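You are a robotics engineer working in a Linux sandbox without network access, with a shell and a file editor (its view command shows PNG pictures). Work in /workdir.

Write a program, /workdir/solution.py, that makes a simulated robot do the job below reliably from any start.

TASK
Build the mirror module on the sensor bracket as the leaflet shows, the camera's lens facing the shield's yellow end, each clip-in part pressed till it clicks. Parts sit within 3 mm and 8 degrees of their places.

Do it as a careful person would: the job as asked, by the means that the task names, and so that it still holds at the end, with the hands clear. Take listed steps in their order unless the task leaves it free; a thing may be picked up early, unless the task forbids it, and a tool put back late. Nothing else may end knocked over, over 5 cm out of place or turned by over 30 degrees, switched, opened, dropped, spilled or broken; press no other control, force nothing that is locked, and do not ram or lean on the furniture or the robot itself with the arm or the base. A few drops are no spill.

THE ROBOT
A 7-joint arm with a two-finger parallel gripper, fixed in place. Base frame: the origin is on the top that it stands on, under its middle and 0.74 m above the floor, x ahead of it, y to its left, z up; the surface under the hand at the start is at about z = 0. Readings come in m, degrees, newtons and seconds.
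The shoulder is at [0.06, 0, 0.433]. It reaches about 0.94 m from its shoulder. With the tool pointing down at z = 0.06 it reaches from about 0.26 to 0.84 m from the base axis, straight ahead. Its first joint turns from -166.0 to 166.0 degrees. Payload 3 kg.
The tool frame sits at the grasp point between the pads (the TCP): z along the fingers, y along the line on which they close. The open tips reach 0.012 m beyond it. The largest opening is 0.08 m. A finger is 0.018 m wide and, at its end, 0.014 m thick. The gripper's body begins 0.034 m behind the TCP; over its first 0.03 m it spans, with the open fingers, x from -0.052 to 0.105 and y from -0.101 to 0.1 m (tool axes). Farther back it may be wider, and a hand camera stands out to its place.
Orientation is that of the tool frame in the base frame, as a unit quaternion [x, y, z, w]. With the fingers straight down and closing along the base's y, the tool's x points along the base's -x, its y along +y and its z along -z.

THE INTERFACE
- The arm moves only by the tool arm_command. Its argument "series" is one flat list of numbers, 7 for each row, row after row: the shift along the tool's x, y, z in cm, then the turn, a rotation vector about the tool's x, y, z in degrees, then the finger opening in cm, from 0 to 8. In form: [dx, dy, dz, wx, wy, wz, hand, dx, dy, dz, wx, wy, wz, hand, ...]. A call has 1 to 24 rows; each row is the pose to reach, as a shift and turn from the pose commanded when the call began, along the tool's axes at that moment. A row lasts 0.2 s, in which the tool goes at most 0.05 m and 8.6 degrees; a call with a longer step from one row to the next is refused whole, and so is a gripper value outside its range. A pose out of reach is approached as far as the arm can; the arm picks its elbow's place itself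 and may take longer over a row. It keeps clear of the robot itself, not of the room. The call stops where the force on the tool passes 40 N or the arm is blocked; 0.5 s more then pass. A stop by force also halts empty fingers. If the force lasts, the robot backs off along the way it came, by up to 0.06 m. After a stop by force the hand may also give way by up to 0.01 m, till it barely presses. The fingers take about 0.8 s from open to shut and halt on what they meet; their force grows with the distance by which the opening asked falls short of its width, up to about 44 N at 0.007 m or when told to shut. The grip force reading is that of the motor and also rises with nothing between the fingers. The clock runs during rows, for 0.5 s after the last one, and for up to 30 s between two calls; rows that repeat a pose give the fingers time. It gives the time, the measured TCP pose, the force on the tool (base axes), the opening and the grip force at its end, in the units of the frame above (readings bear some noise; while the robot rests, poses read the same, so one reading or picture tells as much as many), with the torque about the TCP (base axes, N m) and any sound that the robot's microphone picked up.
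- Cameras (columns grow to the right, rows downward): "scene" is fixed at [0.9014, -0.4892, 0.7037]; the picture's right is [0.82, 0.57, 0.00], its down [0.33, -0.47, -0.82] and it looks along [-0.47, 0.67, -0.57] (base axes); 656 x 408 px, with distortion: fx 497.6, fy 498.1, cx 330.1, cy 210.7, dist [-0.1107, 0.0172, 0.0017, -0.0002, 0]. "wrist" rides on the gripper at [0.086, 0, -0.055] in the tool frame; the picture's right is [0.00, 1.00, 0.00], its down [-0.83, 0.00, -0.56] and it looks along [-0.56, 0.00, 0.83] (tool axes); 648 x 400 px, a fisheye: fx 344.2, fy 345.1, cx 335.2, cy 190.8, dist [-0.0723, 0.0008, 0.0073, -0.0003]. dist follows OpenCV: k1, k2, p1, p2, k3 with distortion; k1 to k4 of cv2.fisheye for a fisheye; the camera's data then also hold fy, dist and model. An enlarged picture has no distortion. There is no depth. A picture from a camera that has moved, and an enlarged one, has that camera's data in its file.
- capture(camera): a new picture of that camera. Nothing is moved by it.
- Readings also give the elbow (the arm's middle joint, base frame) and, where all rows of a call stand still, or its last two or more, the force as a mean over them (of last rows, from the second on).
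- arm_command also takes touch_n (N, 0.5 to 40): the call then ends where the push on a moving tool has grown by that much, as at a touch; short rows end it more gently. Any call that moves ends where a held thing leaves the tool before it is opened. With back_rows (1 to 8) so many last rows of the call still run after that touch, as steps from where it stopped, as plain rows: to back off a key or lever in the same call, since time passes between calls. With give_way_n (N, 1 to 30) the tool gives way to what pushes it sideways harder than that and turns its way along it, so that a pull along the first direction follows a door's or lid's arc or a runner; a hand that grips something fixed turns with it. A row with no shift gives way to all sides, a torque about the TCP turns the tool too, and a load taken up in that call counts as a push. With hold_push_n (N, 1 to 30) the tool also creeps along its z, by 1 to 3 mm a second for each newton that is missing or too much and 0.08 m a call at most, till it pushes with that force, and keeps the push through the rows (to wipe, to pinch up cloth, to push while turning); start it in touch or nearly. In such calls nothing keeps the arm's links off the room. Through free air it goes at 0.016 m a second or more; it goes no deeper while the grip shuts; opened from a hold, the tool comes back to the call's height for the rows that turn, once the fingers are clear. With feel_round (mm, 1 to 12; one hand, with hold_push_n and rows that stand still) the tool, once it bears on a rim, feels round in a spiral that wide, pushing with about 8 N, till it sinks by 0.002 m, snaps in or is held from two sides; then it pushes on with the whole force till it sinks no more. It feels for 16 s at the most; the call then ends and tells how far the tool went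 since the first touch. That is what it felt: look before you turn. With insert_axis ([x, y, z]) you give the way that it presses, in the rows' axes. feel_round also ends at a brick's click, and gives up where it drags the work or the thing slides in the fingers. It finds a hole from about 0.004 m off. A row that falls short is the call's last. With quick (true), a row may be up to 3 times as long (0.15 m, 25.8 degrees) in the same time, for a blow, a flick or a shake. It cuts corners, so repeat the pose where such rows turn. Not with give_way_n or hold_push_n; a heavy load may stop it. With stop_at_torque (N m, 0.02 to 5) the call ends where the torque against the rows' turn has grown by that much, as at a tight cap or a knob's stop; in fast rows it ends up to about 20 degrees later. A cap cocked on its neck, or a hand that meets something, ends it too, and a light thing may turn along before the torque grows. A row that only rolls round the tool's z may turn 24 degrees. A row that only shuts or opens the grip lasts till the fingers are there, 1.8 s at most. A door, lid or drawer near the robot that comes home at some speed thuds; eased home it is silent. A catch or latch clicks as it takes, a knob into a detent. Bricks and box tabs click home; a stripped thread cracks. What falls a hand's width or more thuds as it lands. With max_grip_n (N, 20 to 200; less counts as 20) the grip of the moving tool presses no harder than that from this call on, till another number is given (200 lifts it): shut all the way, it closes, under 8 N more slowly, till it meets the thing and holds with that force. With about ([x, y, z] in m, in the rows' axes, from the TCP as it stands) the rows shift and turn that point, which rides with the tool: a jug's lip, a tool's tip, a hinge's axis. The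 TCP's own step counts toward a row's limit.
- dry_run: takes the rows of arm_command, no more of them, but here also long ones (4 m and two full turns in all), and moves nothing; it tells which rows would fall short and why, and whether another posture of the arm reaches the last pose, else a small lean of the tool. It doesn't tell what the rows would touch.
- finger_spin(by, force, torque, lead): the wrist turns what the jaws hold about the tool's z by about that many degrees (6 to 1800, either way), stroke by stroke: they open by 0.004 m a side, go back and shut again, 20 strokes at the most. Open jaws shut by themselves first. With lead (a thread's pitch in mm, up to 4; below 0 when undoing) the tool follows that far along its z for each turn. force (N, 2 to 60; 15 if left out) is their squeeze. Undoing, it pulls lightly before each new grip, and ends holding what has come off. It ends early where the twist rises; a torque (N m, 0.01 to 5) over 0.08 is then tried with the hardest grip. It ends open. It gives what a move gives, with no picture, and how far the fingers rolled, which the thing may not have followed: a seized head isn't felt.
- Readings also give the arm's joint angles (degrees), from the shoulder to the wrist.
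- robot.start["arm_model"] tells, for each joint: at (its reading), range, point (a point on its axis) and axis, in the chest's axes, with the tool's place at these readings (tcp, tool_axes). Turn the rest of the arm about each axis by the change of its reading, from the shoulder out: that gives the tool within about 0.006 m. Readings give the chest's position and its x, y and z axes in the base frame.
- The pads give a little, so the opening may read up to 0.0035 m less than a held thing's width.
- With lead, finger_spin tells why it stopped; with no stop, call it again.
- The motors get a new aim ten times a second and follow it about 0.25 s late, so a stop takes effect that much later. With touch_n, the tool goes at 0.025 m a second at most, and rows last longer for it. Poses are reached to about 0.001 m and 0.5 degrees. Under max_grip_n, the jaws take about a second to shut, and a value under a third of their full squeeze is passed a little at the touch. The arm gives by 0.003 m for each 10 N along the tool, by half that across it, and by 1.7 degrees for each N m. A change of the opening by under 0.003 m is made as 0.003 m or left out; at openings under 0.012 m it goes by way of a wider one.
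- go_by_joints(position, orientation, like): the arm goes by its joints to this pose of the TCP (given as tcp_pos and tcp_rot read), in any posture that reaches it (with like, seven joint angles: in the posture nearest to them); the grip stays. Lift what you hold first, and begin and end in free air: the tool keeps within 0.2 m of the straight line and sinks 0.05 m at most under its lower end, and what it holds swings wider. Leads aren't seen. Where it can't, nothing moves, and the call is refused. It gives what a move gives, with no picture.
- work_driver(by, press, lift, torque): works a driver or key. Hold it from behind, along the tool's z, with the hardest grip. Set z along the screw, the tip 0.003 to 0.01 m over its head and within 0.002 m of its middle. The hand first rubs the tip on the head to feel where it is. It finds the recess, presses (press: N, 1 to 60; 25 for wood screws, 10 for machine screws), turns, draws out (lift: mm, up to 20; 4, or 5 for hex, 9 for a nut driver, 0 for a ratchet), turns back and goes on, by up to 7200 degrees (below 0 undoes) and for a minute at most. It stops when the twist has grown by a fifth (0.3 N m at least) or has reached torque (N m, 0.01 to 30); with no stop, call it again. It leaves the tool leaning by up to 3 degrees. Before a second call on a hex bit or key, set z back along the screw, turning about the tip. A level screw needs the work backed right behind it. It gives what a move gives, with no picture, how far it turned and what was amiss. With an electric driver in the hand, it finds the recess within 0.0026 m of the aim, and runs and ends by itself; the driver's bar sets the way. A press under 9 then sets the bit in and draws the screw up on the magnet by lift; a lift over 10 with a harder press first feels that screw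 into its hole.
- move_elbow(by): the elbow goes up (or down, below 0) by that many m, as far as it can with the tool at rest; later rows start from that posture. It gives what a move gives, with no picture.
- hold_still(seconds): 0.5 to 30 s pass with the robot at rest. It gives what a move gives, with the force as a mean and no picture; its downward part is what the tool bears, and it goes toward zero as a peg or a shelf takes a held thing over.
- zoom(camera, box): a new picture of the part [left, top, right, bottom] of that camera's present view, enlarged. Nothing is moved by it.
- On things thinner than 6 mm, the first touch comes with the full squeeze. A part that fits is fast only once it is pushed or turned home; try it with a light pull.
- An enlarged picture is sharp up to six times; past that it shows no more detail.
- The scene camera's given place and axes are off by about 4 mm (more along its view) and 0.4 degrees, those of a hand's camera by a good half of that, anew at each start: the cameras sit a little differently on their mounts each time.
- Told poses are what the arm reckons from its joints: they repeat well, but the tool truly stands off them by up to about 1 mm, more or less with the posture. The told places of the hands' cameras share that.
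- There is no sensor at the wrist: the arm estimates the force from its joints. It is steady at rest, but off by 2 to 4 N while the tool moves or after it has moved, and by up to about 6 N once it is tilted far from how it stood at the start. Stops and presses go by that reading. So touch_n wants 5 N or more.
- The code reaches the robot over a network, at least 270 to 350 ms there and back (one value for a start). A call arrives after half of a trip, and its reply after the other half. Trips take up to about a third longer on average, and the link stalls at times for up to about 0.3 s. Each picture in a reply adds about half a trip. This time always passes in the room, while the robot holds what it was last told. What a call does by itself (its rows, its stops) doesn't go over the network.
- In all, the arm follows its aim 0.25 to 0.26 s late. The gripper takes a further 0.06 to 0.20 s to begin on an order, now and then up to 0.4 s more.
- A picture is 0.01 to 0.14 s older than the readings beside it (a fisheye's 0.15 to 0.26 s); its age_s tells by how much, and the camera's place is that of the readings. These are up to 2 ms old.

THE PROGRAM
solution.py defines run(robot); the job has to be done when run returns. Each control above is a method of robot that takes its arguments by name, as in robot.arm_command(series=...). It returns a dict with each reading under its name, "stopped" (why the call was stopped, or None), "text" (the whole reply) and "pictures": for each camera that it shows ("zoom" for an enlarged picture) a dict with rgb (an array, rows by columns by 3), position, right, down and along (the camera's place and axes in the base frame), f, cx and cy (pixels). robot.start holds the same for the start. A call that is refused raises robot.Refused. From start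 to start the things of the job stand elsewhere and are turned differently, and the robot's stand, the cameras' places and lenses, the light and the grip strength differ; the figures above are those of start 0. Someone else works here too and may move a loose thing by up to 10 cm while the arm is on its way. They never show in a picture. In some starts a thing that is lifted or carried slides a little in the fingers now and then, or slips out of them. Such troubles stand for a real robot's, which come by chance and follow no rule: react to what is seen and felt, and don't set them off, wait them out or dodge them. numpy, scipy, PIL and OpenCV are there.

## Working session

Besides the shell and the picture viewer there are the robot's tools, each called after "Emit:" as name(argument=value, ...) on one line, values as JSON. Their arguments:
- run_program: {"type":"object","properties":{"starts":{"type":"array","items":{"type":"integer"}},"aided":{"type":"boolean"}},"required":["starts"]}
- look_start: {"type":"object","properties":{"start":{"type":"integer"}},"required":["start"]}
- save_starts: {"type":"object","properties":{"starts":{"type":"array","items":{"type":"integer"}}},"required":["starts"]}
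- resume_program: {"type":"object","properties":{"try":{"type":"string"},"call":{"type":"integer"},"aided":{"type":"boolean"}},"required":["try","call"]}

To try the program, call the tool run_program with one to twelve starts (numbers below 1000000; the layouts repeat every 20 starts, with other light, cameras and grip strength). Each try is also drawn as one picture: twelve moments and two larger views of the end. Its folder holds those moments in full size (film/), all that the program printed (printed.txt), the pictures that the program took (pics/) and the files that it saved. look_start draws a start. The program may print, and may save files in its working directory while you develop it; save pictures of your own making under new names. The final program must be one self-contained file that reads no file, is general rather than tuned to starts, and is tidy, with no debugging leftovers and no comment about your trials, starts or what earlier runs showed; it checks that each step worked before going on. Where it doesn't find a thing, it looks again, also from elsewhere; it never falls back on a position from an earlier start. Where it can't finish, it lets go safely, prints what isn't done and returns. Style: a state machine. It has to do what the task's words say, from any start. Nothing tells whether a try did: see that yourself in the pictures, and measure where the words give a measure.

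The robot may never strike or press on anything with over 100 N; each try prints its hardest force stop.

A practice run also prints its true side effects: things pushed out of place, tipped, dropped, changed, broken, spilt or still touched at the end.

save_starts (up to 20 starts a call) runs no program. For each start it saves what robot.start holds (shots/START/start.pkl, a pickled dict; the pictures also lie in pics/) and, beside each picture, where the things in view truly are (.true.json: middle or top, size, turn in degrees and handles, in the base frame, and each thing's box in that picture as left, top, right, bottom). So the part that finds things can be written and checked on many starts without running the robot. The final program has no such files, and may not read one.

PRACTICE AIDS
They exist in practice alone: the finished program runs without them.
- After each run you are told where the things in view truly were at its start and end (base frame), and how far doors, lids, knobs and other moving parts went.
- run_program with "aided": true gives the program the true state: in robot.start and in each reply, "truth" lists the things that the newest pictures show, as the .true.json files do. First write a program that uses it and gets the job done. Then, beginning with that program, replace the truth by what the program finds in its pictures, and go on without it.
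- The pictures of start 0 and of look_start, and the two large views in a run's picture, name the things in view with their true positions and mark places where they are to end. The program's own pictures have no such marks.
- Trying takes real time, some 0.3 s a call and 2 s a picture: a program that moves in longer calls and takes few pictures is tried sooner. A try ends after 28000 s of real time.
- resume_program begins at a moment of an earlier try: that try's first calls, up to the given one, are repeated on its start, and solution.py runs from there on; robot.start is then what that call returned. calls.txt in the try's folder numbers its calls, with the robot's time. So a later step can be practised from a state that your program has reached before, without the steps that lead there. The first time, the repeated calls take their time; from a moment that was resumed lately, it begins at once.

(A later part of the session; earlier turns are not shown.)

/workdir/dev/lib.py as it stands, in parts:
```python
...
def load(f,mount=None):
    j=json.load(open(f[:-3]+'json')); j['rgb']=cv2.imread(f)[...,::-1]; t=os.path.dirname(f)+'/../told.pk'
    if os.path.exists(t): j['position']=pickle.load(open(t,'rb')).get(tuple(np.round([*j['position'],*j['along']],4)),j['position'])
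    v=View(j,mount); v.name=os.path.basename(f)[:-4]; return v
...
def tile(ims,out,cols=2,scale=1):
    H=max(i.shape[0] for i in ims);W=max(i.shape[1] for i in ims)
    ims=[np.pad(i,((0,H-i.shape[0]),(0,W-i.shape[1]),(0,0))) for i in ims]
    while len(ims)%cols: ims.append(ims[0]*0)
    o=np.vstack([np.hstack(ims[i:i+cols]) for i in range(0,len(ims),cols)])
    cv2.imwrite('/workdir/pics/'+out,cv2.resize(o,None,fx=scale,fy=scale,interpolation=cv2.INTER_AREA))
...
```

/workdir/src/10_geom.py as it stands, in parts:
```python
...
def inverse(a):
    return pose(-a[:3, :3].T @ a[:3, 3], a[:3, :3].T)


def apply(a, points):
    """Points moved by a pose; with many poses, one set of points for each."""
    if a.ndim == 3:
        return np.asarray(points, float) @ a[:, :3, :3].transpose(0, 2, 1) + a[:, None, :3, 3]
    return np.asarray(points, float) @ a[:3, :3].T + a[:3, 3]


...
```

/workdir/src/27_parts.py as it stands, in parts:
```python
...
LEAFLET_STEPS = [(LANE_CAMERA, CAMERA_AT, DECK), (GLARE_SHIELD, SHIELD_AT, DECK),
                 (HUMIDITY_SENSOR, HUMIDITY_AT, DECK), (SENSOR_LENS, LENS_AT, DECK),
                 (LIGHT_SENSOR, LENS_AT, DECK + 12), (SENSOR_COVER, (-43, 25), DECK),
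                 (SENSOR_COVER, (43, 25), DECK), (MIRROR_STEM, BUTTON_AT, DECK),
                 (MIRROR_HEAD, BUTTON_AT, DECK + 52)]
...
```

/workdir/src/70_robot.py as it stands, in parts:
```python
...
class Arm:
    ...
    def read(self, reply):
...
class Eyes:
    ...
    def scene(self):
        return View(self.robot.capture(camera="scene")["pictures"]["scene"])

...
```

```bash
cd /workdir && cat src/80_job.py
```

```text
# -------------------------------------------------------------------------------- the state machine

SURE = 0.5                  # share of a drawing's edges that a picture must bear out
HELD = 0.4                  # the same for a part between the fingers or in its seat
TOUCH, PRESS = 8, 33        # newtons that count as a touch, and those of the hardest press
LOOKS = 14                  # pictures in one round of a search

Lead = namedtuple("Lead", "rank part middle radius")


class Stuck(Exception):
    """The job can't be taken further."""


class Job:
    """Each state is a method that does one step, checks it and gives the next state."""

    def __init__(self, robot):
        self.robot, self.arm = robot, Arm(robot)
        self.eyes = Eyes(robot, self.arm)
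        self.parts = [Part(kind) for kind, _, _ in LEAFLET_STEPS]
        self.room = Room(self.parts)
        self.planner = Planner(self.arm.model, self.room)
        self.router = Router(self.planner)
        self.step, self.tries = 0, Counter()
        self.part = self.move = None
        self.in_hand = None         # pose of the held part in the tool's frame
        self.last_seen = None       # where a part was before it went missing
        self.looks, self.leads, self.followed = 0, [], []
        self.trouble = None

    def run(self):
        state = self.find_bracket
        while state is not None:
            try:
                state = state()
            except Exception as trouble:
                self.say(_tb.format_exc())  #dbg
                state = self.give_up if self.trouble is None else None
                self.trouble = self.trouble or trouble
        left = [kind.name for kind, _, _ in LEAFLET_STEPS[self.step:]]
        print(f"Not fitted: {', '.join(left)} ({self.trouble})." if left else "The mirror module is built.")

    # .................................................................................. helpers

    def count(self, what, most):
        """Counts a try at something for the present step, and gives up after the last."""
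        self.tries[self.step, what] += 1
        if self.tries[self.step, what] > most:
            raise Stuck(f"too many tries to {what}")
        return self.tries[self.step, what]

    def travel(self, goal):
        """Goes through free air to a posture.  Tells whether it got there."""
        load = None if self.in_hand is None else (self.part, self.in_hand)
        shun = []
        for _ in range(4):
            chain = self.router.route(self.arm.joints, goal, max(self.arm.width, self.arm.opening), load, shun)
            if chain is None:
                return False
            try:
                for leg in zip(chain, chain[1:]):
                    if not self.arm.swing(leg[1]):
                        return False
                self.arm.settle()
                return True
            except self.robot.Refused as refusal:
                self.say(f"refused: {refusal}")  #dbg
                shun.append(leg)
        return False

    def face(self, target, distance, **options):
        """Brings the camera to face a point."""
        postures = self.router.viewpoints(target, distance, self.arm.joints, self.eyes.place, **options)
        return any(self.travel(posture) for posture in postures[:4])

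    def views_round(self, middle, points, turned):
        """Enlarged pictures of some points from up to three sides."""
        bearing = np.degrees(np.arctan2(middle[1], middle[0])) + turned
        for side in (0, 120, 240):
            if self.face(middle, 0.3, headings=bearing + side + np.arange(-30, 31, 10), slant=25):
                yield self.eyes.close(points)

    def plan_of(self, view, but=None):
        return Plan(view, self.room.bracket, self.room.shapes(but) + self.eyes.hand())

    def seat(self):
        _, at, height = LEAFLET_STEPS[self.step]
        return self.room.bracket @ pose(np.r_[at, height] * MM)

    def missing(self):
        return [part for part in self.parts if part.where is None]

    def holds(self):
        return -4 * MM < self.arm.width - self.move.width < 1.5 * MM

    def is_home(self, where):
        """Whether the present part, seen in this pose, is fitted."""
        kind = self.part.kind
        if kind.clicks:
            return self.arm.clicks > 0 and kind.alike(where, self.seat(), 4 * MM, 8)
        return kind.alike(where, self.seat(), 2.5 * MM, 6)

    def grip(self):
        return self.move.grip(inverse(self.in_hand))

    # ........................................................................ getting to know the bench

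    def bracket_in(self, view, guesses):
        fits = [fit_on_table(view, BRACKET, guess @ about_z(half), 10, 5, self.eyes.hand(), 0.4)
                for guess in guesses for half in (0, 180)]
        return max(fits, key=lambda fit: fit[1], default=(None, 0))

    def find_bracket(self):
        """The fixed camera tells roughly where the bracket is; the hand's camera makes sure."""
        self.arm.line(raised(self.arm.tool, max(0.33 - self.arm.tool[2, 3], 0)), 0.04)
        scene = self.eyes.scene()
        guess, share = self.bracket_in(scene, bracket_guesses(scene))
        places = [about_z(bearing) @ pose((0.5, 0, 0)) for bearing in (0, 50, -50, 100, -100)]
        for place in [guess] * (share > 0.35) + places:
            if not self.face(place[:3, 3], 0.5):
                continue
            wide = self.eyes.wide()
            where, share = self.bracket_in(wide, bracket_guesses(wide))
            self.say(f"bracket {share:.2f}")  #dbg
            if share > 0.4:
                self.room.bracket = where
                return lambda: self.find_leaflet([scene, wide])
        raise Stuck("the bracket was not found")

    def find_leaflet(self, views):
        """The leaflet is the tallest thing in the arm's way."""
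        where, score = fit_leaflet([self.plan_of(view) for view in views])
        self.say(f"leaflet {score:.2f} {where[:2, 3]} {yaw_of(where):.0f}")  #dbg
        if score < 0.55 and len(views) < 4:
            self.face(apply(self.room.bracket, [0.12 * (-1)**len(views), 0.12, 0]), 0.5)
            return lambda: self.find_leaflet([*views, self.eyes.wide()])
        self.room.leaflet, self.room.floor = where, CARTON_HEIGHT
        return self.measure_bracket

    def measure_bracket(self):
        """Views from three sides give the bracket's true pose and how the camera sits on the hand."""
        views, rough, hands = [], [], []
        turned = 40 * self.count("measure the bracket", 3)
        for view in self.views_round(self.room.bracket[:3, 3], apply(self.room.bracket, BRACKET.hull), turned):
            where, share = fit_on_table(view, BRACKET, self.room.bracket, 8, 3, self.eyes.hand(), 0.4)
            self.say(f"  view {share:.2f} {where[:2, 3]}")  #dbg
            if share > 0.4:
                views, rough, hands = [*views, view], [*rough, where], [*hands, self.eyes.hand()]
        if len(views) < 2:
            return self.measure_bracket
        bracket, mount, share = calibrate(views, rough, hands)
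        self.say(f"calibrated {share:.2f} {bracket[:2, 3] * 1000} {yaw_of(bracket):.2f} {mount[:3, 3] * 1000} {turn_of(mount)}")  #dbg
        if share < 0.4:
            return self.measure_bracket
        self.room.bracket, self.eyes.mount, self.room.bench = bracket, mount, Bench(bracket)
        return self.survey

    def survey(self):
        """Looks at whatever of the bench isn't explained yet, till all parts and cartons are known."""
        self.leads = sorted((lead for lead in self.leads if lead.part.where is None), key=first)
        if self.leads:
            self.followed.append(self.leads.pop(0))
            return lambda: self.examine(*self.followed[-1][1:])
        bench = self.room.bench
        open_ = bench.unexplained(self.room.shapes(), self.arm.model.shoulder)
        worth = cv2.GaussianBlur(open_.astype(np.float32), (0, 0), 7) * open_
        self.say(f"survey: {open_.sum()} open, worth {worth.max():.2f}, missing {[p.kind.name for p in self.missing()]}")  #dbg
        if not self.missing() and (self.last_seen is not None or worth.max() < 0.3 or self.looks >= LOOKS - 1):
            return self.choose
        self.looks += 1
        if not open_.any() or self.looks % LOOKS == 0:
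            return self.widen_search
        if self.last_seen is not None:
            worth = np.sqrt(worth) * np.exp(-np.linalg.norm(bench.points - self.last_seen, axis=-1) / 0.1)
        target = bench.points[np.unravel_index(np.argmax(worth), worth.shape)]
        bench.looks += 0.5 * (np.linalg.norm(bench.points - target, axis=-1) < 0.05)
        if self.face(target, 0.42):
            self.take_stock(self.eyes.wide())
        return self.survey

    def widen_search(self):
        """Starts a new round in which the missing parts may lie in any way; after that, trusts no place."""
        self.looks = LOOKS * -(-self.looks // LOOKS)
        if self.looks > 3 * LOOKS:
            raise Stuck(f"the {self.missing()[0].kind.name} was not found")
        for part in self.parts:
            part.fallen |= part.where is None and self.looks != 2 * LOOKS
            if self.looks == 2 * LOOKS and not part.seated:
                part.where = None
        self.followed = []
        self.room.bench.forget()
        return self.survey

    def take_stock(self, wide):
        """Enlarges each unknown patch of a picture to see whether it is a missing part."""
        plan, done = self.plan_of(wide), []
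        for _ in range(12):
            kinds = {part.kind for part in self.missing() if not part.fallen}
            guesses = [(score, kind, where) for kind in kinds for score, where in plan.guesses(kind)
                       if all(np.linalg.norm(where[:3, 3] - at) > 0.04 for at in done)]
            if not guesses:
                break
            _, kind, where = max(guesses, key=lambda guess: guess[0] + 2 * guess[1].radius)
            done.append(where[:3, 3])
            round_it = level(circle(max(kind.radius + 0.02, 0.085), where[:2, 3], facets=8), 0.015)
            for part in self.recognise(self.plan_of(self.eyes.close(round_it))):
                plan.hide(part.kind.shape, part.where)
        for part in self.missing():
            if part.fallen:
                self.note_leads(plan, part)
        self.room.bench.add(plan)

    def recognise(self, plan):
        """Gives a place to each missing part that a close picture shows."""
        while True:
            parts = {part.kind: part for part in self.missing() if not part.fallen}.values()
            fits = [(*plan.best_fit(part.kind), part) for part in parts]
            self.say("   " + " ".join(f"{p.kind.name}={s:.2f}" for s, _, p in fits if s))  #dbg
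            share, where, part = max(fits, key=first, default=(0, None, None))
            if share < SURE:
                return
            part.where = where
            plan.hide(part.kind.shape, where)
            yield part

    def note_leads(self, plan, part):
        """Places where a fallen part may be: new patches of its tone, and the bracket."""
        lost_at = self.room.bracket[:3, 3] if self.last_seen is None else self.last_seen
        leads = [Lead(0.3, part, self.room.bracket[:3, 3], 0.14)]
        for outline, patch in plan.patches_like(part.kind, 0.2):
            centre, radius = cv2.minEnclosingCircle(plan.points(outline)[:, :2].astype(np.float32))
            rank = np.linalg.norm(centre - lost_at[:2]) + 0.25 * (not self.room.bench.was_bare(patch))
            if rank < 0.35 or self.room.bench.was_bare(patch) or self.looks > LOOKS:
                leads.append(Lead(rank, part, np.r_[centre, 0], np.clip(radius, 0.03, 0.14)))
        self.leads += [lead for lead in leads if not any(
            old.part is part and np.linalg.norm(old.middle - lead.middle) < 0.04 for old in self.followed)]
        self.say(f"   leads {[(round(l.rank, 2), l.middle[:2], round(l.radius, 3)) for l in self.leads]}")  #dbg

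    def examine(self, part, middle, radius):
        """Looks from three sides for a part that may lie in any way within `radius` of a point."""
        kind, things = part.kind, self.room.shapes(but=part)
        round_it = level(circle(min(radius + kind.shape.size, 0.15), middle[:2], facets=12), max(middle[2], 0.02))
        traces = [Traces(view, things + self.eyes.hand(), kind.tone)
                  for view in self.views_round(middle, round_it, 40 * self.count("examine a part", 40))]
        _, share, where = hunt(traces, kind, middle, radius, things, part.where) if len(traces) > 1 else (0, 0, None)
        self.say(f"  examine {kind.name} {middle} r {radius:.2f} views {len(traces)} share {share:.2f} " + ("" if where is None else f"{apply(where, kind.shape.middle)} tilt {180 - lean_of(where):.0f}"))  #dbg
        if radius > 0.06 and share > HELD:
            return lambda: self.examine(part, apply(where, kind.shape.middle), 0.02)
        if share < SURE:
            return self.survey if part.where is None else self.search([part])
        if kind is SENSOR_LENS and where[2, 2] < 0:                 # its two faces are alike
            where = where @ pose(2 * kind.shape.middle) @ about_x(180)
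        if part is self.part and self.is_home(where):
            return self.next_step
        at_rest = kind.at_rest(where)
        part.where, part.fallen = (where, True) if at_rest is None else (at_rest, False)
        return self.survey if self.missing() else self.choose

    def search(self, parts):
        """Forgets where these parts were and has the survey look for them."""
        self.last_seen = (self.arm.tool if parts[0].where is None else parts[0].where)[:3, 3] * [1, 1, 0]
        for part in parts:
            part.where = None
        self.looks, self.leads, self.followed = 0, [], []
        self.room.floor = CARTON_HEIGHT
        self.room.bench.forget()
        return self.survey

    # ............................................................................ fetching a part

    def choose(self):
        """Plans the next move of the part that the leaflet asks for."""
        kind = LEAFLET_STEPS[self.step][0]
        self.count(f"fetch the {kind.name}", 20)
        self.room.floor = 1.5 * MM
        loose = sorted((part for part in self.parts if part.kind is kind and not part.seated), key=lambda part: not part.fallen)
        for plan in (lambda part: self.planner.next_move(part, self.seat()), self.planner.drag_move):
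            for self.part in loose[:1] if loose[0].fallen else loose:
                self.move = plan(self.part)
                if self.move is not None:
                    self.say(f"== {kind.name}: cost {self.move.cost:.1f} w {self.move.width * 1000:.0f} lean {lean_of(self.move.pick.tool):.0f} > {lean_of(self.move.put.tool):.0f} seat {self.move.put.seat} tilt {180 - lean_of(self.move.pick.where):.0f} > {180 - lean_of(self.move.put.where):.0f}")  #dbg
                    self.part.where = self.move.pick.where
                    return self.approach
        raise Stuck(f"the hand can't get at the {kind.name}")

    def approach(self):
        """Goes to the part and makes sure that it still lies where it was seen."""
        part, pick = self.part, self.move.pick
        self.arm.jaws(self.move.span + PLAY)
        if not self.travel(pick.joints):
            self.planner.refused.append(pick.tool)
            return self.choose
        if not self.look_again(part):
            return self.search([part])
        grip = self.move.grip(inverse(pick.where) @ pick.tool)
        station = self.planner.station(part, part.where, grip, lifted=self.move.width > 0)
        if np.isinf(station.costs[0]) or not part.kind.alike(pick.where, part.where, 0.008, 6):
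            return self.choose
        self.move = self.move._replace(pick=station.stop(grip, 0))
        return self.grasp if self.move.width else self.drag

    def look_again(self, part):
        """Measures a loose part from close by.  Tells whether it was there."""
        kind, before = part.kind, part.where
        plan = self.plan_of(self.eyes.close(apply(before, kind.shape.grown(0.02))), but=part)
        spins = kind.round and abs(before[2, 2]) > 0.99
        middle = pose(apply(before, kind.shape.middle))
        starts = [middle @ about_z(angle) @ inverse(middle) @ before for angle in range(0, 1 if spins or part.fallen else 360, 90)]
        fits = [fit_on_table(plan.view, kind.shape, start, 6, 0 if spins else 6, plan.things) for start in starts]
        where, share = max(fits, key=lambda fit: fit[1] + 0.04 * (fit is fits[0]))
        if share < SURE and not part.fallen:
            share, where = plan.best_fit(kind)
        self.say(f"  look {[round(f[1], 2) for f in fits]} {share:.2f}")  #dbg
        if share < (HELD if part.fallen else SURE):
            return False
        if spins:
            where = pose(where[:3, 3], before[:3, :3])
        level_frame = pose(where[:3, 3])
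        shifted = fit_freely(plan.view, [(kind.shape, where)], level_frame, (3, 3, 0.4, 0.01, 0.01, 0.01), plan.things)[0]
        part.where = shifted @ inverse(level_frame) @ where
        self.say(f"    moved {(part.where - before)[:3, 3] * 1000} {gap(before, where)[1]:.1f}")  #dbg
        return True

    def drag(self):
        """Draws the part along the bench under the shut fingertips."""
        arm, part, pick, put = self.arm, self.part, self.move.pick, self.move.put
        shift = pose((put.where - pick.where)[:3, 3])
        if arm.line(pose(pick.way) @ pick.tool) and arm.line(pick.tool, touch_n=TOUCH):
            arm.line(raised(pick.tool, -10 * MM), 0.002, touch_n=5)
            self.say(f"  drag touch {(arm.tool - pick.tool)[:3, 3] * 1000} {arm.force}")  #dbg
            arm.line(shift @ arm.tool, 0.006, **arm.pushing(6, -UP))
            self.say(f"  drag end {(arm.tool - put.tool)[:3, 3] * 1000} {arm.force}")  #dbg
            part.where = shift @ part.where
        else:
            self.planner.refused.append(pick.tool)
        arm.line(raised(arm.tool, 8 * MM))
        arm.line(pose(pick.way) @ arm.tool)
        return self.choose if self.look_again(part) else self.search([part])

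    def grasp(self):
        """Takes the part and lifts it; the opening tells whether it is held."""
        part, pick, arm = self.part, self.move.pick, self.arm
        above = pose(pick.way) @ pick.tool
        if arm.line(above) and arm.line(pick.tool, touch_n=TOUCH):
            arm.jaws(0)
            self.say(f"  grasp off {(inverse(pick.tool) @ arm.tool)[:3, 3] * 1000} width {arm.width * 1000:.1f}")  #dbg
            if self.holds():
                self.in_hand, part.where = inverse(pick.tool) @ part.where, None
                arm.line(above)
                return self.carry
            arm.jaws(self.move.span + PLAY)
        elif arm.stopped is None:
            self.planner.refused.append(pick.tool)
        self.say(f"  grasp failed {arm.stopped} {gap(arm.tool, pick.tool)}")  #dbg
        arm.line(above)
        if self.count("grasp", 12) % 2 == 0:
            self.planner.refused.append(pick.tool)
        near = [other for other in self.parts if not other.seated and gap(other.where, part.where)[0] < 0.25]
        return self.search([part, *near])

    def carry(self):
        arrived = self.holds() and self.travel(self.move.put.joints)
        if not self.holds():
            return self.lost
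        if not arrived:
            self.planner.refused.append(self.move.put.tool)
            return self.replan
        return self.line_up

    def replan(self):
        """Finds a place for the part as it now sits in the fingers."""
        move = self.planner.next_move(self.part, self.seat(), self.grip()) if self.count("carry", 12) % 4 else None
        self.say(f"  replan {move and (move.cost, move.put.seat)}")  #dbg
        if move is None:
            return self.put_aside
        self.move = move
        return self.carry

    def put_aside(self):
        """Makes for the bench, to start afresh with this part."""
        stop = self.planner.anywhere(self.part, self.grip())
        if stop is None:
            raise Stuck(f"there is no place for the {self.part.kind.name}")
        self.move, self.part.fallen = self.move._replace(put=stop), True
        return self.carry

    def lost(self):
        self.say(f"  LOST at {self.arm.tool[:3, 3]} {self.arm.stopped}")  #dbg
        self.in_hand, self.part.fallen = None, True
        self.arm.jaws(self.move.span + SEAT_PLAY)
        self.arm.line(raised(self.arm.tool, max(CARTON_HEIGHT + 0.04 - self.arm.tool[2, 3], 0)))
        self.arm.jaws(0.08)
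        return self.search([self.part])

    # ............................................................................ putting it in

    def line_up(self):
        """Holds the part just over its place and measures how it sits in the fingers."""
        arm, put, kind = self.arm, self.move.put, self.part.kind
        self.count("line up", 20)
        over = pose(unit(put.way) * (kind.depth * put.seat + 15 * MM)) @ put.where
        arm.line(over @ inverse(self.in_hand), touch_n=TOUCH)
        if not self.holds():
            return self.lost
        view = self.eyes.close(apply(arm.tool @ self.in_hand, kind.shape.grown(0.006)))
        in_hand, share = fit_held(view, kind.shape, arm.tool, self.in_hand, self.eyes.hand())
        _snap(self, "held", tool=arm.tool, width=arm.width)  #dbg
        self.say(f"  in hand {share:.2f} {(in_hand @ inverse(self.in_hand))[:3, 3] * 1000} {turn_of(in_hand @ inverse(self.in_hand))} snap {len(_snaps) - 1}")  #dbg
        if share > HELD:
            self.in_hand = in_hand
        if np.isinf(self.planner.station(self.part, put.where, self.grip(), put.seat).costs[0]):
            arm.line(pose(put.way) @ put.tool)
            return self.replan
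        if not put.seat:
            return self.set_down
        view = self.eyes.close(apply(put.where, level(oblong(0.1, 0.1), 0)))
        seat = self.seat_in(view, put.where, [(kind.shape, arm.tool @ self.in_hand)])
        return lambda: self.insert(seat)

    def seat_in(self, view, seat, others):
        """A seat's pose as this picture shows it."""
        built = [(BRACKET, self.room.bracket), *[(part.kind.shape, part.where) for part in self.parts if part.seated]]
        seen, share = fit_freely(view, built, seat, (0.6, 0.6, 0.6, 0.15, 0.15, 0.2), others + self.eyes.hand())
        self.say(f"  seat {share:.2f} {(seen - seat)[:3, 3] * 1000} {turn_of(seen @ inverse(seat))}")  #dbg
        return seen if share > 0.35 else seat

    def insert(self, seat):
        """Lowers the part into its seat and presses ever harder till it is home."""
        arm, kind = self.arm, self.part.kind
        home = seat @ inverse(self.in_hand)
        for height in (4, 1.5):
            arm.line(raised(home, kind.depth + height * MM), 0.004, touch_n=TOUCH)
        idle = arm.force
        self.say(f"  over {(arm.tool - home)[:3, 3] * 1000} {turn_of(arm.tool @ inverse(home))}")  #dbg
        arm.line(home, 0.002, touch_n=6)
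        for _ in range(14):
            push, height = (arm.force - idle)[2], (arm.tool - home)[2, 3]
            self.say(f"  press {(arm.tool - home)[:3, 3] * 1000} {arm.force - idle} {arm.clicks}")  #dbg
            if not self.holds():
                return self.lost
            if (arm.clicks > 0) if kind.clicks else (height < MM):
                arm.bear(idle + 2 * UP)
                return lambda: self.let_go(seat)
            if push > (10 if height > kind.depth - MM else PRESS - 2):
                break
            arm.bear(idle + np.clip(push + 7, 13, PRESS) * UP)
        arm.bear(idle)
        arm.line(raised(home, kind.depth + 10 * MM))
        return self.line_up if self.count("press the part home", 9) % 3 else self.put_aside

    def let_go(self, seat):
        """Opens the jaws, lifts the hand and sees whether the part sits in its place."""
        arm, part, shape = self.arm, self.part, self.part.kind.shape
        arm.jaws(self.move.span + SEAT_PLAY)
        part.where, self.in_hand = self.move.put.where, None
        arm.line(raised(arm.tool, WAY))
        view = self.eyes.close(np.vstack([apply(seat, shape.hull), apply(seat, level(oblong(0.1, 0.1), 0))]))
        seat = self.seat_in(view, part.where, [(shape, seat)])
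        where, share = fit_freely(view, [(shape, seat)], seat, (0.5, 0.5, 3, 2, 2, 1), self.room.shapes(part) + self.eyes.hand())
        self.say(f"  check {share:.2f} {(where - seat)[:3, 3] * 1000} {turn_of(inverse(seat) @ where)}")  #dbg
        if share > HELD and self.is_home(where):
            return self.next_step
        part.fallen = True
        return lambda: self.examine(part, apply(seat, shape.middle), 0.02)

    def next_step(self):
        self.part.where, self.part.seated, self.part.fallen = self.seat(), True, False
        self.part, self.step, self.arm.clicks = None, self.step + 1, 0
        if self.step == len(LEAFLET_STEPS):
            return self.withdraw
        return self.survey if self.missing() else self.choose

    def set_down(self):
        """Puts the part on the bench, to take it again with another grip."""
        arm, part, put = self.arm, self.part, self.move.put
        goal = put.where @ inverse(self.in_hand)
        arm.line(pose(unit(put.way) * 6 * MM) @ goal, touch_n=TOUCH)
        arm.line(raised(goal, -2 * MM), 0.002, touch_n=5)
        self.say(f"  set down {(arm.tool - goal)[:3, 3] * 1000} {arm.force}")  #dbg
        if not self.holds():
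            return self.lost
        arm.jaws(self.move.span + PLAY)
        part.where, self.in_hand = put.where, None
        arm.line(pose(put.way) @ goal)
        if self.trouble:
            return self.withdraw
        return (lambda: self.examine(part, apply(put.where, part.kind.shape.middle), 0.03)) if part.fallen else self.choose

    def give_up(self):
        """Puts down what the hand holds."""
        stop = None if self.in_hand is None else self.planner.anywhere(self.part, self.grip())
        if stop is None or not self.travel(stop.joints) or not self.holds():
            return self.withdraw
        self.move = self.move._replace(put=stop)
        return self.set_down

    def withdraw(self):
        """Leaves the hand open and clear of everything."""
        if self.in_hand is not None:
            self.arm.line(raised(self.arm.tool, -self.arm.tool[2, 3]), touch_n=TOUCH)
            self.arm.jaws(self.move.span + PLAY)
        self.arm.line(raised(self.arm.tool, 0.08))


def run(robot):
    Job(robot).run()
```

```bash
cd /workdir && for f in dev/build.sh dev/sum.sh dev/resume.sh dev/log.py dev/lib.py dev/x4.py dev/map.py dev/t14.py; do echo "#### $f"; cat $f; done; ls dev runs
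```

```text
#### dev/build.sh
#!/bin/bash
# build.sh [extra file]: src/*.py (+ an experiment that redefines run) -> solution.py
cd /workdir && cat src/*.py $1 > solution.py && python3 -m py_compile solution.py && wc -l solution.py
#### dev/sum.sh
#!/bin/bash
# sum.sh RUN: the notable lines of each log
for d in /workdir/runs/$(printf %03d $1)_*; do echo "--- ${d##*_} $(tail -1 $d/printed.txt)"; grep -h "LOST\|B frame\|TRUE\|failed\|refused\|Stuck\|Error\|40 N\|out of reach\|heard\|w 0 lean" $d/log.txt | cut -c1-${2:-130} | head -${3:-12}; done
#### dev/resume.sh
#!/bin/bash
# resume.sh RUN SNAP [extra.py]: builds solution.py that starts from a snapshot; prints the call to resume from
cd /workdir; python3 - $1 $2 > /tmp/res.py <<'P'
import sys,glob,pickle,base64,zlib
a=sys.argv[1].split('.'); d=pickle.load(open(glob.glob(f'/workdir/runs/{int(a[0]):03d}_'+('start'+a[1] if a[1:] else '*'))[0]+'/snaps.pk','rb')); d['snap']=d.pop('snaps')[int(sys.argv[2])]
print('import zlib,base64\nRESUME=True\nRESUME_DATA=_pk.loads(zlib.decompress(base64.b64decode(%r)))'%base64.b64encode(zlib.compress(pickle.dumps(d))))
print('call',d['snap']['call'],'t',d['snap']['t'],file=sys.stderr)
P
cat src/*.py dev/log.py /tmp/res.py $3 > solution.py
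#### dev/log.py


import traceback as _tb, pickle as _pk, os as _os
_log = open("log.txt", "w")
_read = Arm.read
def _read2(self, reply):
    self.t = reply["t"]
    for l in reply["text"].splitlines():
        if l.startswith(("out of", "stopped")) and "changed by as much" not in l or l.startswith("heard") and l.count("snap") != l.count(",") + 1:
            _log.write(f"      [{self.t:.0f}] {l[:170]}\n")
    before = getattr(self, "tool", None)
    out = _read(self, reply)
    if before is not None and _last[0] == "hold_still" and gap(before, self.tool)[0] > 0.0015: _log.write(f"      [{self.t:.0f}] settled {_last[0]} {gap(before, self.tool)[0] * 1000:.1f}\n")
    return out
_last = [None]
Arm.read = _read2
def _say(self, text):
    _log.write(f"{self.arm.t:4.0f} {text}\n"); _log.flush()
Job.say = _say
np.set_printoptions(precision=2, suppress=True, linewidth=170)
class _Robot:
    def __init__(s, r): s.watch, s.seen = None, 0; s.r, s.n, s.start, s.Refused = r, 0, r.start, r.Refused
    def __getattr__(s, k):
        f = getattr(s.r, k)
        def g(**a):
            s.n += 1; _last[0] = k
            r = f(**a)
            for t in (r.get("truth") or []) if s.watch and r.get("pictures") else ():
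                if t["name"] == s.watch: _log.write(f"      TRUE {t['name']} {t['centre']} yaw {t['yaw']} tilt {t['tilt']} z {t['foot_top_z']}\n"); s.seen += 1
            if s.seen: s.watch, s.seen = None, 0
            return r
        return g
_snaps = []
def _snap(job, tag, **more):
    b = job.room.bench
    _snaps.append(dict(tag=tag, call=job.robot.n, t=job.arm.t, step=job.step, bracket=job.room.bracket, leaflet=job.room.leaflet, floor=job.room.floor,
        parts=[(p.where, p.seated) for p in job.parts], fallen=[p.fallen for p in job.parts], mount=job.eyes.mount, place=job.eyes.place, joints=job.arm.joints, opening=job.arm.opening,
        bench=b and (np.packbits(b.table), np.packbits(b.card), b.to_carton.astype(np.float16)), in_hand=job.in_hand, refused=list(job.planner.refused),
        part=job.part and job.parts.index(job.part), **more))
    _pk.dump(dict(start={k: v for k, v in job.robot.start.items() if k not in ("pictures", "truth")}, lens={k: v for k, v in job.robot.start["pictures"]["wrist"].items() if k != "rgb"}, snaps=_snaps), open("snaps.pk", "wb"))
_choose, _travel = Job.choose, Job.travel
def _choose2(self):
    _snap(self, "choose"); self.say(f"-- snap {len(_snaps) - 1} call {self.robot.n}")
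    return _choose(self)
def _travel2(self, goal):
    ok = _travel(self, goal)
    if not ok: _snap(self, "travel", goal=goal); self.say(f"   NO ROUTE snap {len(_snaps) - 1}")
    return ok
Job.choose, Job.travel = _choose2, _travel2
_lost = Job.lost
def _lost2(self):
    _snap(self, "lost")
    self.say(f"  in B frame {apply(inverse(self.room.bracket), self.arm.tool[:3, 3])} from {gap(self.arm.tool, self.move.pick.tool)[0] if self.move.pick else -1:.3f} to {gap(self.arm.tool, self.move.put.tool)[0]:.3f} call {self.robot.n}")
    return _lost(self)
Job.lost = _lost2
_examine = Job.examine
def _examine2(self, part, middle, radius):
    self.robot.watch, self.robot.seen = part.kind.name, 0; _snap(self, "examine", middle=middle, radius=radius, which=self.parts.index(part)); self.say(f"  -- examine snap {len(_snaps) - 1} call {self.robot.n}")
    return _examine(self, part, middle, radius)
Job.examine = _examine2
_on_hand, _told = Eyes.on_hand, {}
def _on_hand2(self, picture):
    v = _on_hand(self, picture); _told[tuple(np.round([*picture["position"], *picture["along"]], 4))] = v.told[:3, 3]; _pk.dump(_told, open("told.pk", "wb"))
    return v
Eyes.on_hand = _on_hand2
def _restore(job, s):
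    job.step, job.room.bracket, job.room.leaflet, job.room.floor = s["step"], s["bracket"], s["leaflet"], s["floor"]
    for p, (w, seated) in zip(job.parts, s["parts"]): p.where, p.seated = w, seated
    job.eyes.mount, job.eyes.place, job.arm.opening, job.in_hand = s["mount"], s["place"], s["opening"], s["in_hand"]
    for p, f in zip(job.parts, s.get("fallen", ())): p.fallen = f
    job.planner.refused = list(s["refused"]); job.part = None if s["part"] is None else job.parts[s["part"]]
    if s["bench"]:
        b = job.room.bench = Bench(s["bracket"])
        b.table, b.card = (np.unpackbits(a)[:b.table.size].reshape(b.table.shape) > 0 for a in s["bench"][:2]); b.to_carton = s["bench"][2].astype(float)
RESUME = None
def run(robot):
    robot = _Robot(robot)
    if RESUME:
        d = RESUME_DATA; robot.start = {**d["start"], **robot.start, "pictures": {"wrist": {**d["lens"], "rgb": np.zeros((400, 648, 3), np.uint8)}}}
    job = Job(robot)
    if RESUME:
        _restore(job, d["snap"]); robot.n = d["snap"]["call"]; job.find_bracket = job.choose
    try:
        job.run()
    except Exception:
        _log.write(_tb.format_exc()); print(_tb.format_exc().splitlines()[-1])
    print("step", job.step)
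    _log.flush()
#### dev/lib.py
import glob, json, os, sys, pickle
for _f in sorted(glob.glob('/workdir/src/*.py')):
    exec(compile(open(_f).read(),_f,'exec'),globals())
np.set_printoptions(precision=3,suppress=True,linewidth=170)
def rundir(n): return glob.glob(f"/workdir/runs/{n:03d}_*" if isinstance(n,int) else "/workdir/runs/%03d_start%s"%(int(n.split(".")[0]),n.split(".")[1]))[0]
def load(f,mount=None):
    j=json.load(open(f[:-3]+'json')); j['rgb']=cv2.imread(f)[...,::-1]; t=os.path.dirname(f)+'/../told.pk'
    if os.path.exists(t): j['position']=pickle.load(open(t,'rb')).get(tuple(np.round([*j['position'],*j['along']],4)),j['position'])
    v=View(j,mount); v.name=os.path.basename(f)[:-4]; return v
def views(n,kind='zoom',mount=None): return [load(f,mount) for f in sorted(glob.glob(f'{rundir(n)}/pics/*{kind}.png'))]
def draw(sights,values,scale=1,img=None,col=(0,0,255)):
    v=sights[0].view
    im=cv2.resize(v.rgb[...,::-1],None,fx=scale,fy=scale,interpolation=cv2.INTER_CUBIC) if img is None else img
    for s in sights:
        uv=s.pixels(values,s.in_sight(values,5000))
        for u,w in (uv+0.5)*scale-0.5: cv2.circle(im,(int(u*16),int(w*16)),12,col,-1,cv2.LINE_AA,4)
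    return im
def tile(ims,out,cols=2,scale=1):
    H=max(i.shape[0] for i in ims);W=max(i.shape[1] for i in ims)
    ims=[np.pad(i,((0,H-i.shape[0]),(0,W-i.shape[1]),(0,0))) for i in ims]
    while len(ims)%cols: ims.append(ims[0]*0)
    o=np.vstack([np.hstack(ims[i:i+cols]) for i in range(0,len(ims),cols)])
    cv2.imwrite('/workdir/pics/'+out,cv2.resize(o,None,fx=scale,fy=scale,interpolation=cv2.INTER_AREA))
def ortho(v,frame,z,x0,x1,y0,y1,res=0.25,grid=10):
    xs=np.arange(x0,x1,res);ys=np.arange(y1,y0,-res);X,Y=np.meshgrid(xs,ys)
    uv=v.project(apply(frame,np.c_[X.ravel(),Y.ravel(),np.full(X.size,z)]*MM)).reshape(*X.shape,2)
    im=cv2.remap(v.rgb[...,::-1].copy(),uv.astype(np.float32),None,cv2.INTER_LINEAR)
    if grid:
        for x in np.arange(np.ceil(x0/grid)*grid,x1,grid):
            cv2.putText(im,f'{x:.0f}',(int((x-x0)/res)-6,10),0,0.33,(0,0,255),1)
            for y in np.arange(np.ceil(y0/grid)*grid,y1,grid): cv2.circle(im,(int(round((x-x0)/res)),int(round((y1-y)/res))),1,(0,0,255),-1)
        for y in np.arange(np.ceil(y0/grid)*grid,y1,grid): cv2.putText(im,f'{y:.0f}',(0,int((y1-y)/res)+3),0,0.33,(0,0,255),1)
    return im
class DimSight(Sight):
    """values = [... , dims deltas]; basis: d corners / d dim"""
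    def __init__(s,view,shape,place,basis,n0,**k):
        super().__init__(view,shape,place,**k); s.basis=basis; s.n0=n0
    def pixels(s,values,index):
        c=s.shape.corners+np.tensordot(values[s.n0:s.n0+len(s.basis)],s.basis,1) if len(s.basis) else s.shape.corners
        e=s.shape.ends[index];f=s.shape.share[index]
        return s.view.pixels(apply(s.place(values),c[e[:,0]]*(1-f)+c[e[:,1]]*f))
def dimfit(build,dims,free,V,placer,vals,spread,widths,step=1.2,dspread=2,others=()):
    vals=np.array(vals,float);n0=len(vals)
    def corners(d):
        so,ma=build(d); return np.vstack([*so,*ma])*MM
    for w in widths:
        sh=Shape(*build(dims),step=step)
        basis=np.array([(corners({**dims,k:dims[k]+0.01})-corners(dims))/0.01 for k in free])
        S=[DimSight(v,sh,placer(v,i),basis,n0,others=others) for i,v in enumerate(V)]
        x,share=settle(S,np.r_[vals,np.zeros(len(free))],np.r_[spread,np.full(len(free),dspread)],(w,))
        vals=x[:n0]
        for k,d in zip(free,x[n0:]): dims[k]+=d
    sh=Shape(*build(dims),step=step)
    print('share %.2f'%share,vals[:12],{k:round(float(dims[k]),2) for k in free})
    return vals,[Sight(v,sh,placer(v,i),others=others) for i,v in enumerate(V)]
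def offline(n,k):
    """Job restored from snapshot k of run n, without a robot"""
    src=open('/workdir/dev/log.py').read(); exec(src[src.index('def _restore'):src.index('RESUME = None')],globals())
    d=pickle.load(open(rundir(n)+'/snaps.pk','rb'))
    class R: start={**d['start'],'pictures':{'wrist':{**d['lens'],'rgb':np.zeros((400,648,3),np.uint8)}}}
    job=Job(R); s=d['snaps'][k]; _restore(job,s); job.arm.joints=s['joints']; job.arm.tool=job.arm.model.forward(s['joints'][None])[0][0]; job.say=print
    return job,s
def pic_at(n,t,kind='zoom'):
    """file of the zoom whose time is nearest t"""
    fs=sorted(glob.glob(rundir(n)+'/pics/*zoom.png'),key=lambda f:int(os.path.basename(f).split('_')[0])); ts=[float(l.split()[1]) for l in open(rundir(n)+'/calls.txt') if l.split()[-1]=='zoom']
    return fs[int(np.argmin(np.abs(np.array(ts[-len(fs):])-t)))]
#### dev/x4.py


# experiment: parts are let fall once on their first carry; the job has to recover by itself
_rng = np.random.default_rng()
_dropped, _carry = set(), Job.carry
def _carry2(self):
    arm = self.arm
    if self.step in _dropped or self.step not in DROP or self.move.pick is None:
        return _carry(self)
    _dropped.add(self.step)
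    far = _rng.uniform(*DROP_WHERE)
    begin = arm.tool[:3, 3].copy()
    self.travel(self.move.put.joints)
    if not self.holds():
        return self.lost
    end = arm.tool[:3, 3].copy()
    way = unit((end - begin) * [1, 1, 0])
    spot = end - way * min(far, np.linalg.norm((end - begin)[:2]))
    spot[2] = max(end[2], _rng.uniform(0.11, 0.16))
    arm.line(raised(arm.tool, spot[2] - end[2]))
    start = pose(spot - 0.06 * way, arm.tool[:3, :3] @ turn([0, _rng.uniform(-12, 12), 0]))
    arm.line(start)
    arm.opening = 0.08
    arm.line(pose(0.08 * way) @ start, 0.02)
    self.say(f"  FORCED drop {far:.2f}")
    return self.lost
Job.carry = _carry2
#### dev/map.py
# map.py OUT RUN.START:SNAP ... : the bench map with parts; plus the wide pictures of the first
exec(open('/workdir/dev/lib.py').read())
ims=[]
for a in sys.argv[2:]:
    n,k=a.split(':'); job,s=offline(n,int(k)); b=job.room.bench
    im=np.zeros((*b.table.shape,3),np.uint8)+60; im[b.table]=200; im[b.card&b.table]=(150,200,255); im[b.to_carton<0]=(0,90,200)
    im=cv2.resize(im,None,fx=4,fy=4,interpolation=cv2.INTER_NEAREST)
    for sh,w,_ in job.room.things():
        if sh is WALL: continue
        for so in sh.solids[:1]:
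            c=((apply(inverse(b.bracket)@w,so)-BENCH_LOW)[:,:2]/(5*CELL)*4)[:,::-1].astype(np.int32); cv2.polylines(im,[cv2.convexHull(c)],True,(255,0,0),1)
    ims.append(np.ascontiguousarray(im.transpose(1,0,2)[::-1]))
if len(ims)==1:
    ims+=[v.rgb[...,::-1] for v in views(n,'wrist')][:int(os.environ.get('N',7))]
tile(ims,sys.argv[1],2)
#### dev/t14.py
exec(open('/workdir/dev/lib.py').read())
import time
L=pickle.load(open('/workdir/dev/layouts.pk','rb'))
KINDS={k.name:k for k,_,_ in LEAFLET_STEPS}
def true_pose(t):
    k=KINDS[t['name']]; T=pose([*t['centre'][:2],0])@about_z(t['yaw'])
    return T@k.rests[1 if t['tilt']>80 else 0]
class FakeBench:
    def __init__(s,B): s.B=B
    def from_cartons(s,p): return np.full(len(p),1.)
    def bare_spots(s,r): return apply(s.B,[[x,y,0] for x in np.arange(-.55+r,.55-r,.02) for y in np.arange(-.35+r,.2,.02)])
def world(s):
    B,th=L[s]; d=pickle.load(open(f'/workdir/shots/{s}/start.pkl','rb'))
    parts=[]; room=Room(parts); room.bracket=B; room.bench=FakeBench(B); room.leaflet=B@pose((0,.3,0)); room.floor=1.5*MM
    for t in th:
        if t['name']=='leaflet': room.leaflet=pose([*t['centre'][:2],0])@about_z(t['yaw'])
        elif t['name'] in KINDS: p=Part(KINDS[t['name']]); p.where=true_pose(t); parts.append(p)
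    return d,room
def lean(T): return np.degrees(np.arccos(np.clip(-T[2,2],-1,1)))*np.sign(T[2,0]+1e-6)
if __name__=='__main__':
  for s in map(int,sys.argv[1:]):
    d,room=world(s); P=Planner(Kinematics(d),room); txt=f'{s}: '; t0=time.time()
    for kind,at,z in LEAFLET_STEPS:
        c=[p for p in room.parts if p.kind is kind and not p.seated]
        if not c: txt+=kind.name+' ? | '; continue
        p=c[0]; seat=room.bracket@pose((at[0]*MM,at[1]*MM,z*MM)); txt+=kind.name.split()[1][:4]
        for _ in range(6):
            t=time.time(); m=P.next_move(p,seat)
            if m is None:
                m=P.drag_move(p)
                if m is None: txt+=' FAIL'; break
                txt+=f" DRAG({m.cost:.1f} lean {lean(m.pick.tool):.0f} {(m.put.where-m.pick.where)[:2,3]*1000} {time.time()-t:.0f}s)"; p.where=m.put.where; continue
            G=inverse(m.pick.where)@m.pick.tool
            if m.cost>1.5: txt+=f" [{m.cost:.1f} {lean(m.pick.tool):.0f}>{lean(m.put.tool):.0f} w{m.width*1000:.0f} o{np.linalg.norm(apply(G,[0,0,PAD])[:2])*1000:.0f} {time.time()-t:.0f}s]"
            p.where=m.put.where
            if m.put.seat: break
        p.where=seat; p.seated=True; txt+=' | '
    print(txt,f'{time.time()-t0:.0f}s',flush=True)
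dev:
base0.py
build.sh
cal0.pk
cal1.pk
held.py
layouts.pk
lib.py
log.py
map.py
mont.py
resume.sh
src_ctx3
sum.sh
t1.py
t10.py
t11.py
t12.py
t13.py
t14.py
t15.py
t16.py
t17.py
t18.py
t19.py
t2.py
t20.py
t21.py
t22.py
t23.py
t24.py
t25.py
t26.py
t3.py
t4.py
t5.py
t6.py
t7.py
t8.py
t9.py
x1.py
x2.py
x3.py
x4.py

runs:
002_start0
003_start0
004_start0
005_start0
006_start0
007_start0
008_start0
009_start0
010_start5
011_start0
012_start0
013_start0
014_start0
014_start17
015_start1
015_start2
015_start3
015_start4
016_start10
016_start11
016_start12
016_start5
016_start6
016_start7
016_start8
016_start9
017_start3
017_start8
018_start1
018_start11
018_start7
018_start9
019_start7
020_start7
021_start7
022_start7
023_start13
023_start14
023_start15
023_start5
```

```bash
cd /workdir && cat > dev/t27.py <<'E'
exec(open('/workdir/dev/lib.py').read())
L=pickle.load(open('/workdir/dev/layouts.pk','rb'))
names={}
for s,(B,th) in L.items():
    for t in th: names.setdefault(t['name'],[]).append((s,t))
for n,v in names.items(): print(n,len(v))
KN={k.name for k,_,_ in LEAFLET_STEPS}
for n,v in names.items():
    if n in KN or 'bracket' in n or 'leaflet' in n: continue
    for s,t in v[:40]:
        print(s,n,np.round(apply(inverse(L[s][0]),t['centre']),2),t.get('size'),t.get('yaw'),t.get('foot_top_z'))
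E
python3 dev/t27.py | head -70; cat runs/023_start15/log.txt | tail -30
```

```text
sensor lens 20
glare shield 20
lane camera 20
light sensor 20
humidity sensor 20
sensor cover 40
mirror stem 20
mirror head 20
leaflet 11
bracket pad carton 1
 438   look [0.96, 0.13, 0.96, 0.13] 0.96
 438     moved [ 1.65 -1.17 -0.11] 0.2
 438 -- snap 16 call 215
 438 == sensor cover: cost 0.0 w 56 lean 0 > 0 seat True tilt 0 > 0
 446   look [0.94, 0.12, 0.94, 0.12] 0.94
 446     moved [-0.06 -0.17  0.3 ] 0.1
 455   grasp off [-0.2   0.3   0.09] width 55.4
 468   in hand 0.81 [0.42 0.21 0.01] [ 0.24 -0.15  0.29] snap 17
 468   seat 0.78 [ 0.19 -0.47 -0.08] [ 0.07 -0.03  0.04]
 474   over [ 0.03 -0.18  8.67] [ 0.02 -0.13  0.14]
 475   press [ 0.03 -0.08  4.67] [-1.1  0.5  0.2] 0
 478   press [-0.27  0.32  1.87] [-0.4  0.6  2.8] 0
 480   press [-0.17  0.42  1.67] [-2.3  2.   9.3] 0
 482   press [0.13 0.32 1.57] [-3.5  2.9 14.6] 0
 484   press [-0.07  0.72  0.17] [-1.2  5.7 20.4] 1
 490   seat 0.88 [0.01 0.14 0.18] [ 0.08 -0.12  0.05]
 490   check 0.86 [-0.04  0.03  0.22] [-0.09  0.09  0.04]
 490 -- snap 18 call 240
 490 == mirror stem: cost 3.4 w 0 lean 48 > 48 seat False tilt 93 > 93
 493    NO ROUTE snap 19
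 493 -- snap 20 call 241
 493 Traceback (most recent call last):
  File "solution.py", line 1760, in run
    state = state()
  File "solution.py", line 2275, in _choose2
    return _choose(self)
  File "solution.py", line 2009, in choose
    raise Stuck(f"the hand can't get at the {kind.name}")
<run_path>.Stuck: the hand can't get at the mirror stem
```

```bash
cd /workdir && python3 - <<'E'
exec(open('/workdir/dev/lib.py').read())
ims=[cv2.imread(glob.glob(f'/workdir/shots/{s}/pics/*scene.png')[0]) for s in (15,17,16,13,18,19)]
tile(ims,'m.png',2)
L=pickle.load(open('/workdir/dev/layouts.pk','rb'))
for s,(B,th) in L.items():
    for t in th:
        if 'carton' in t['name']: print(s,t)
E
```

```text
15 {'name': 'bracket pad carton', 'centre': [-0.12, -0.58, 0.045], 'size': [0.16, 0.19, 0.09], 'yaw': 177.0, 'tilt': 0, 'foot_top_z': [0.0, 0.09]}
```

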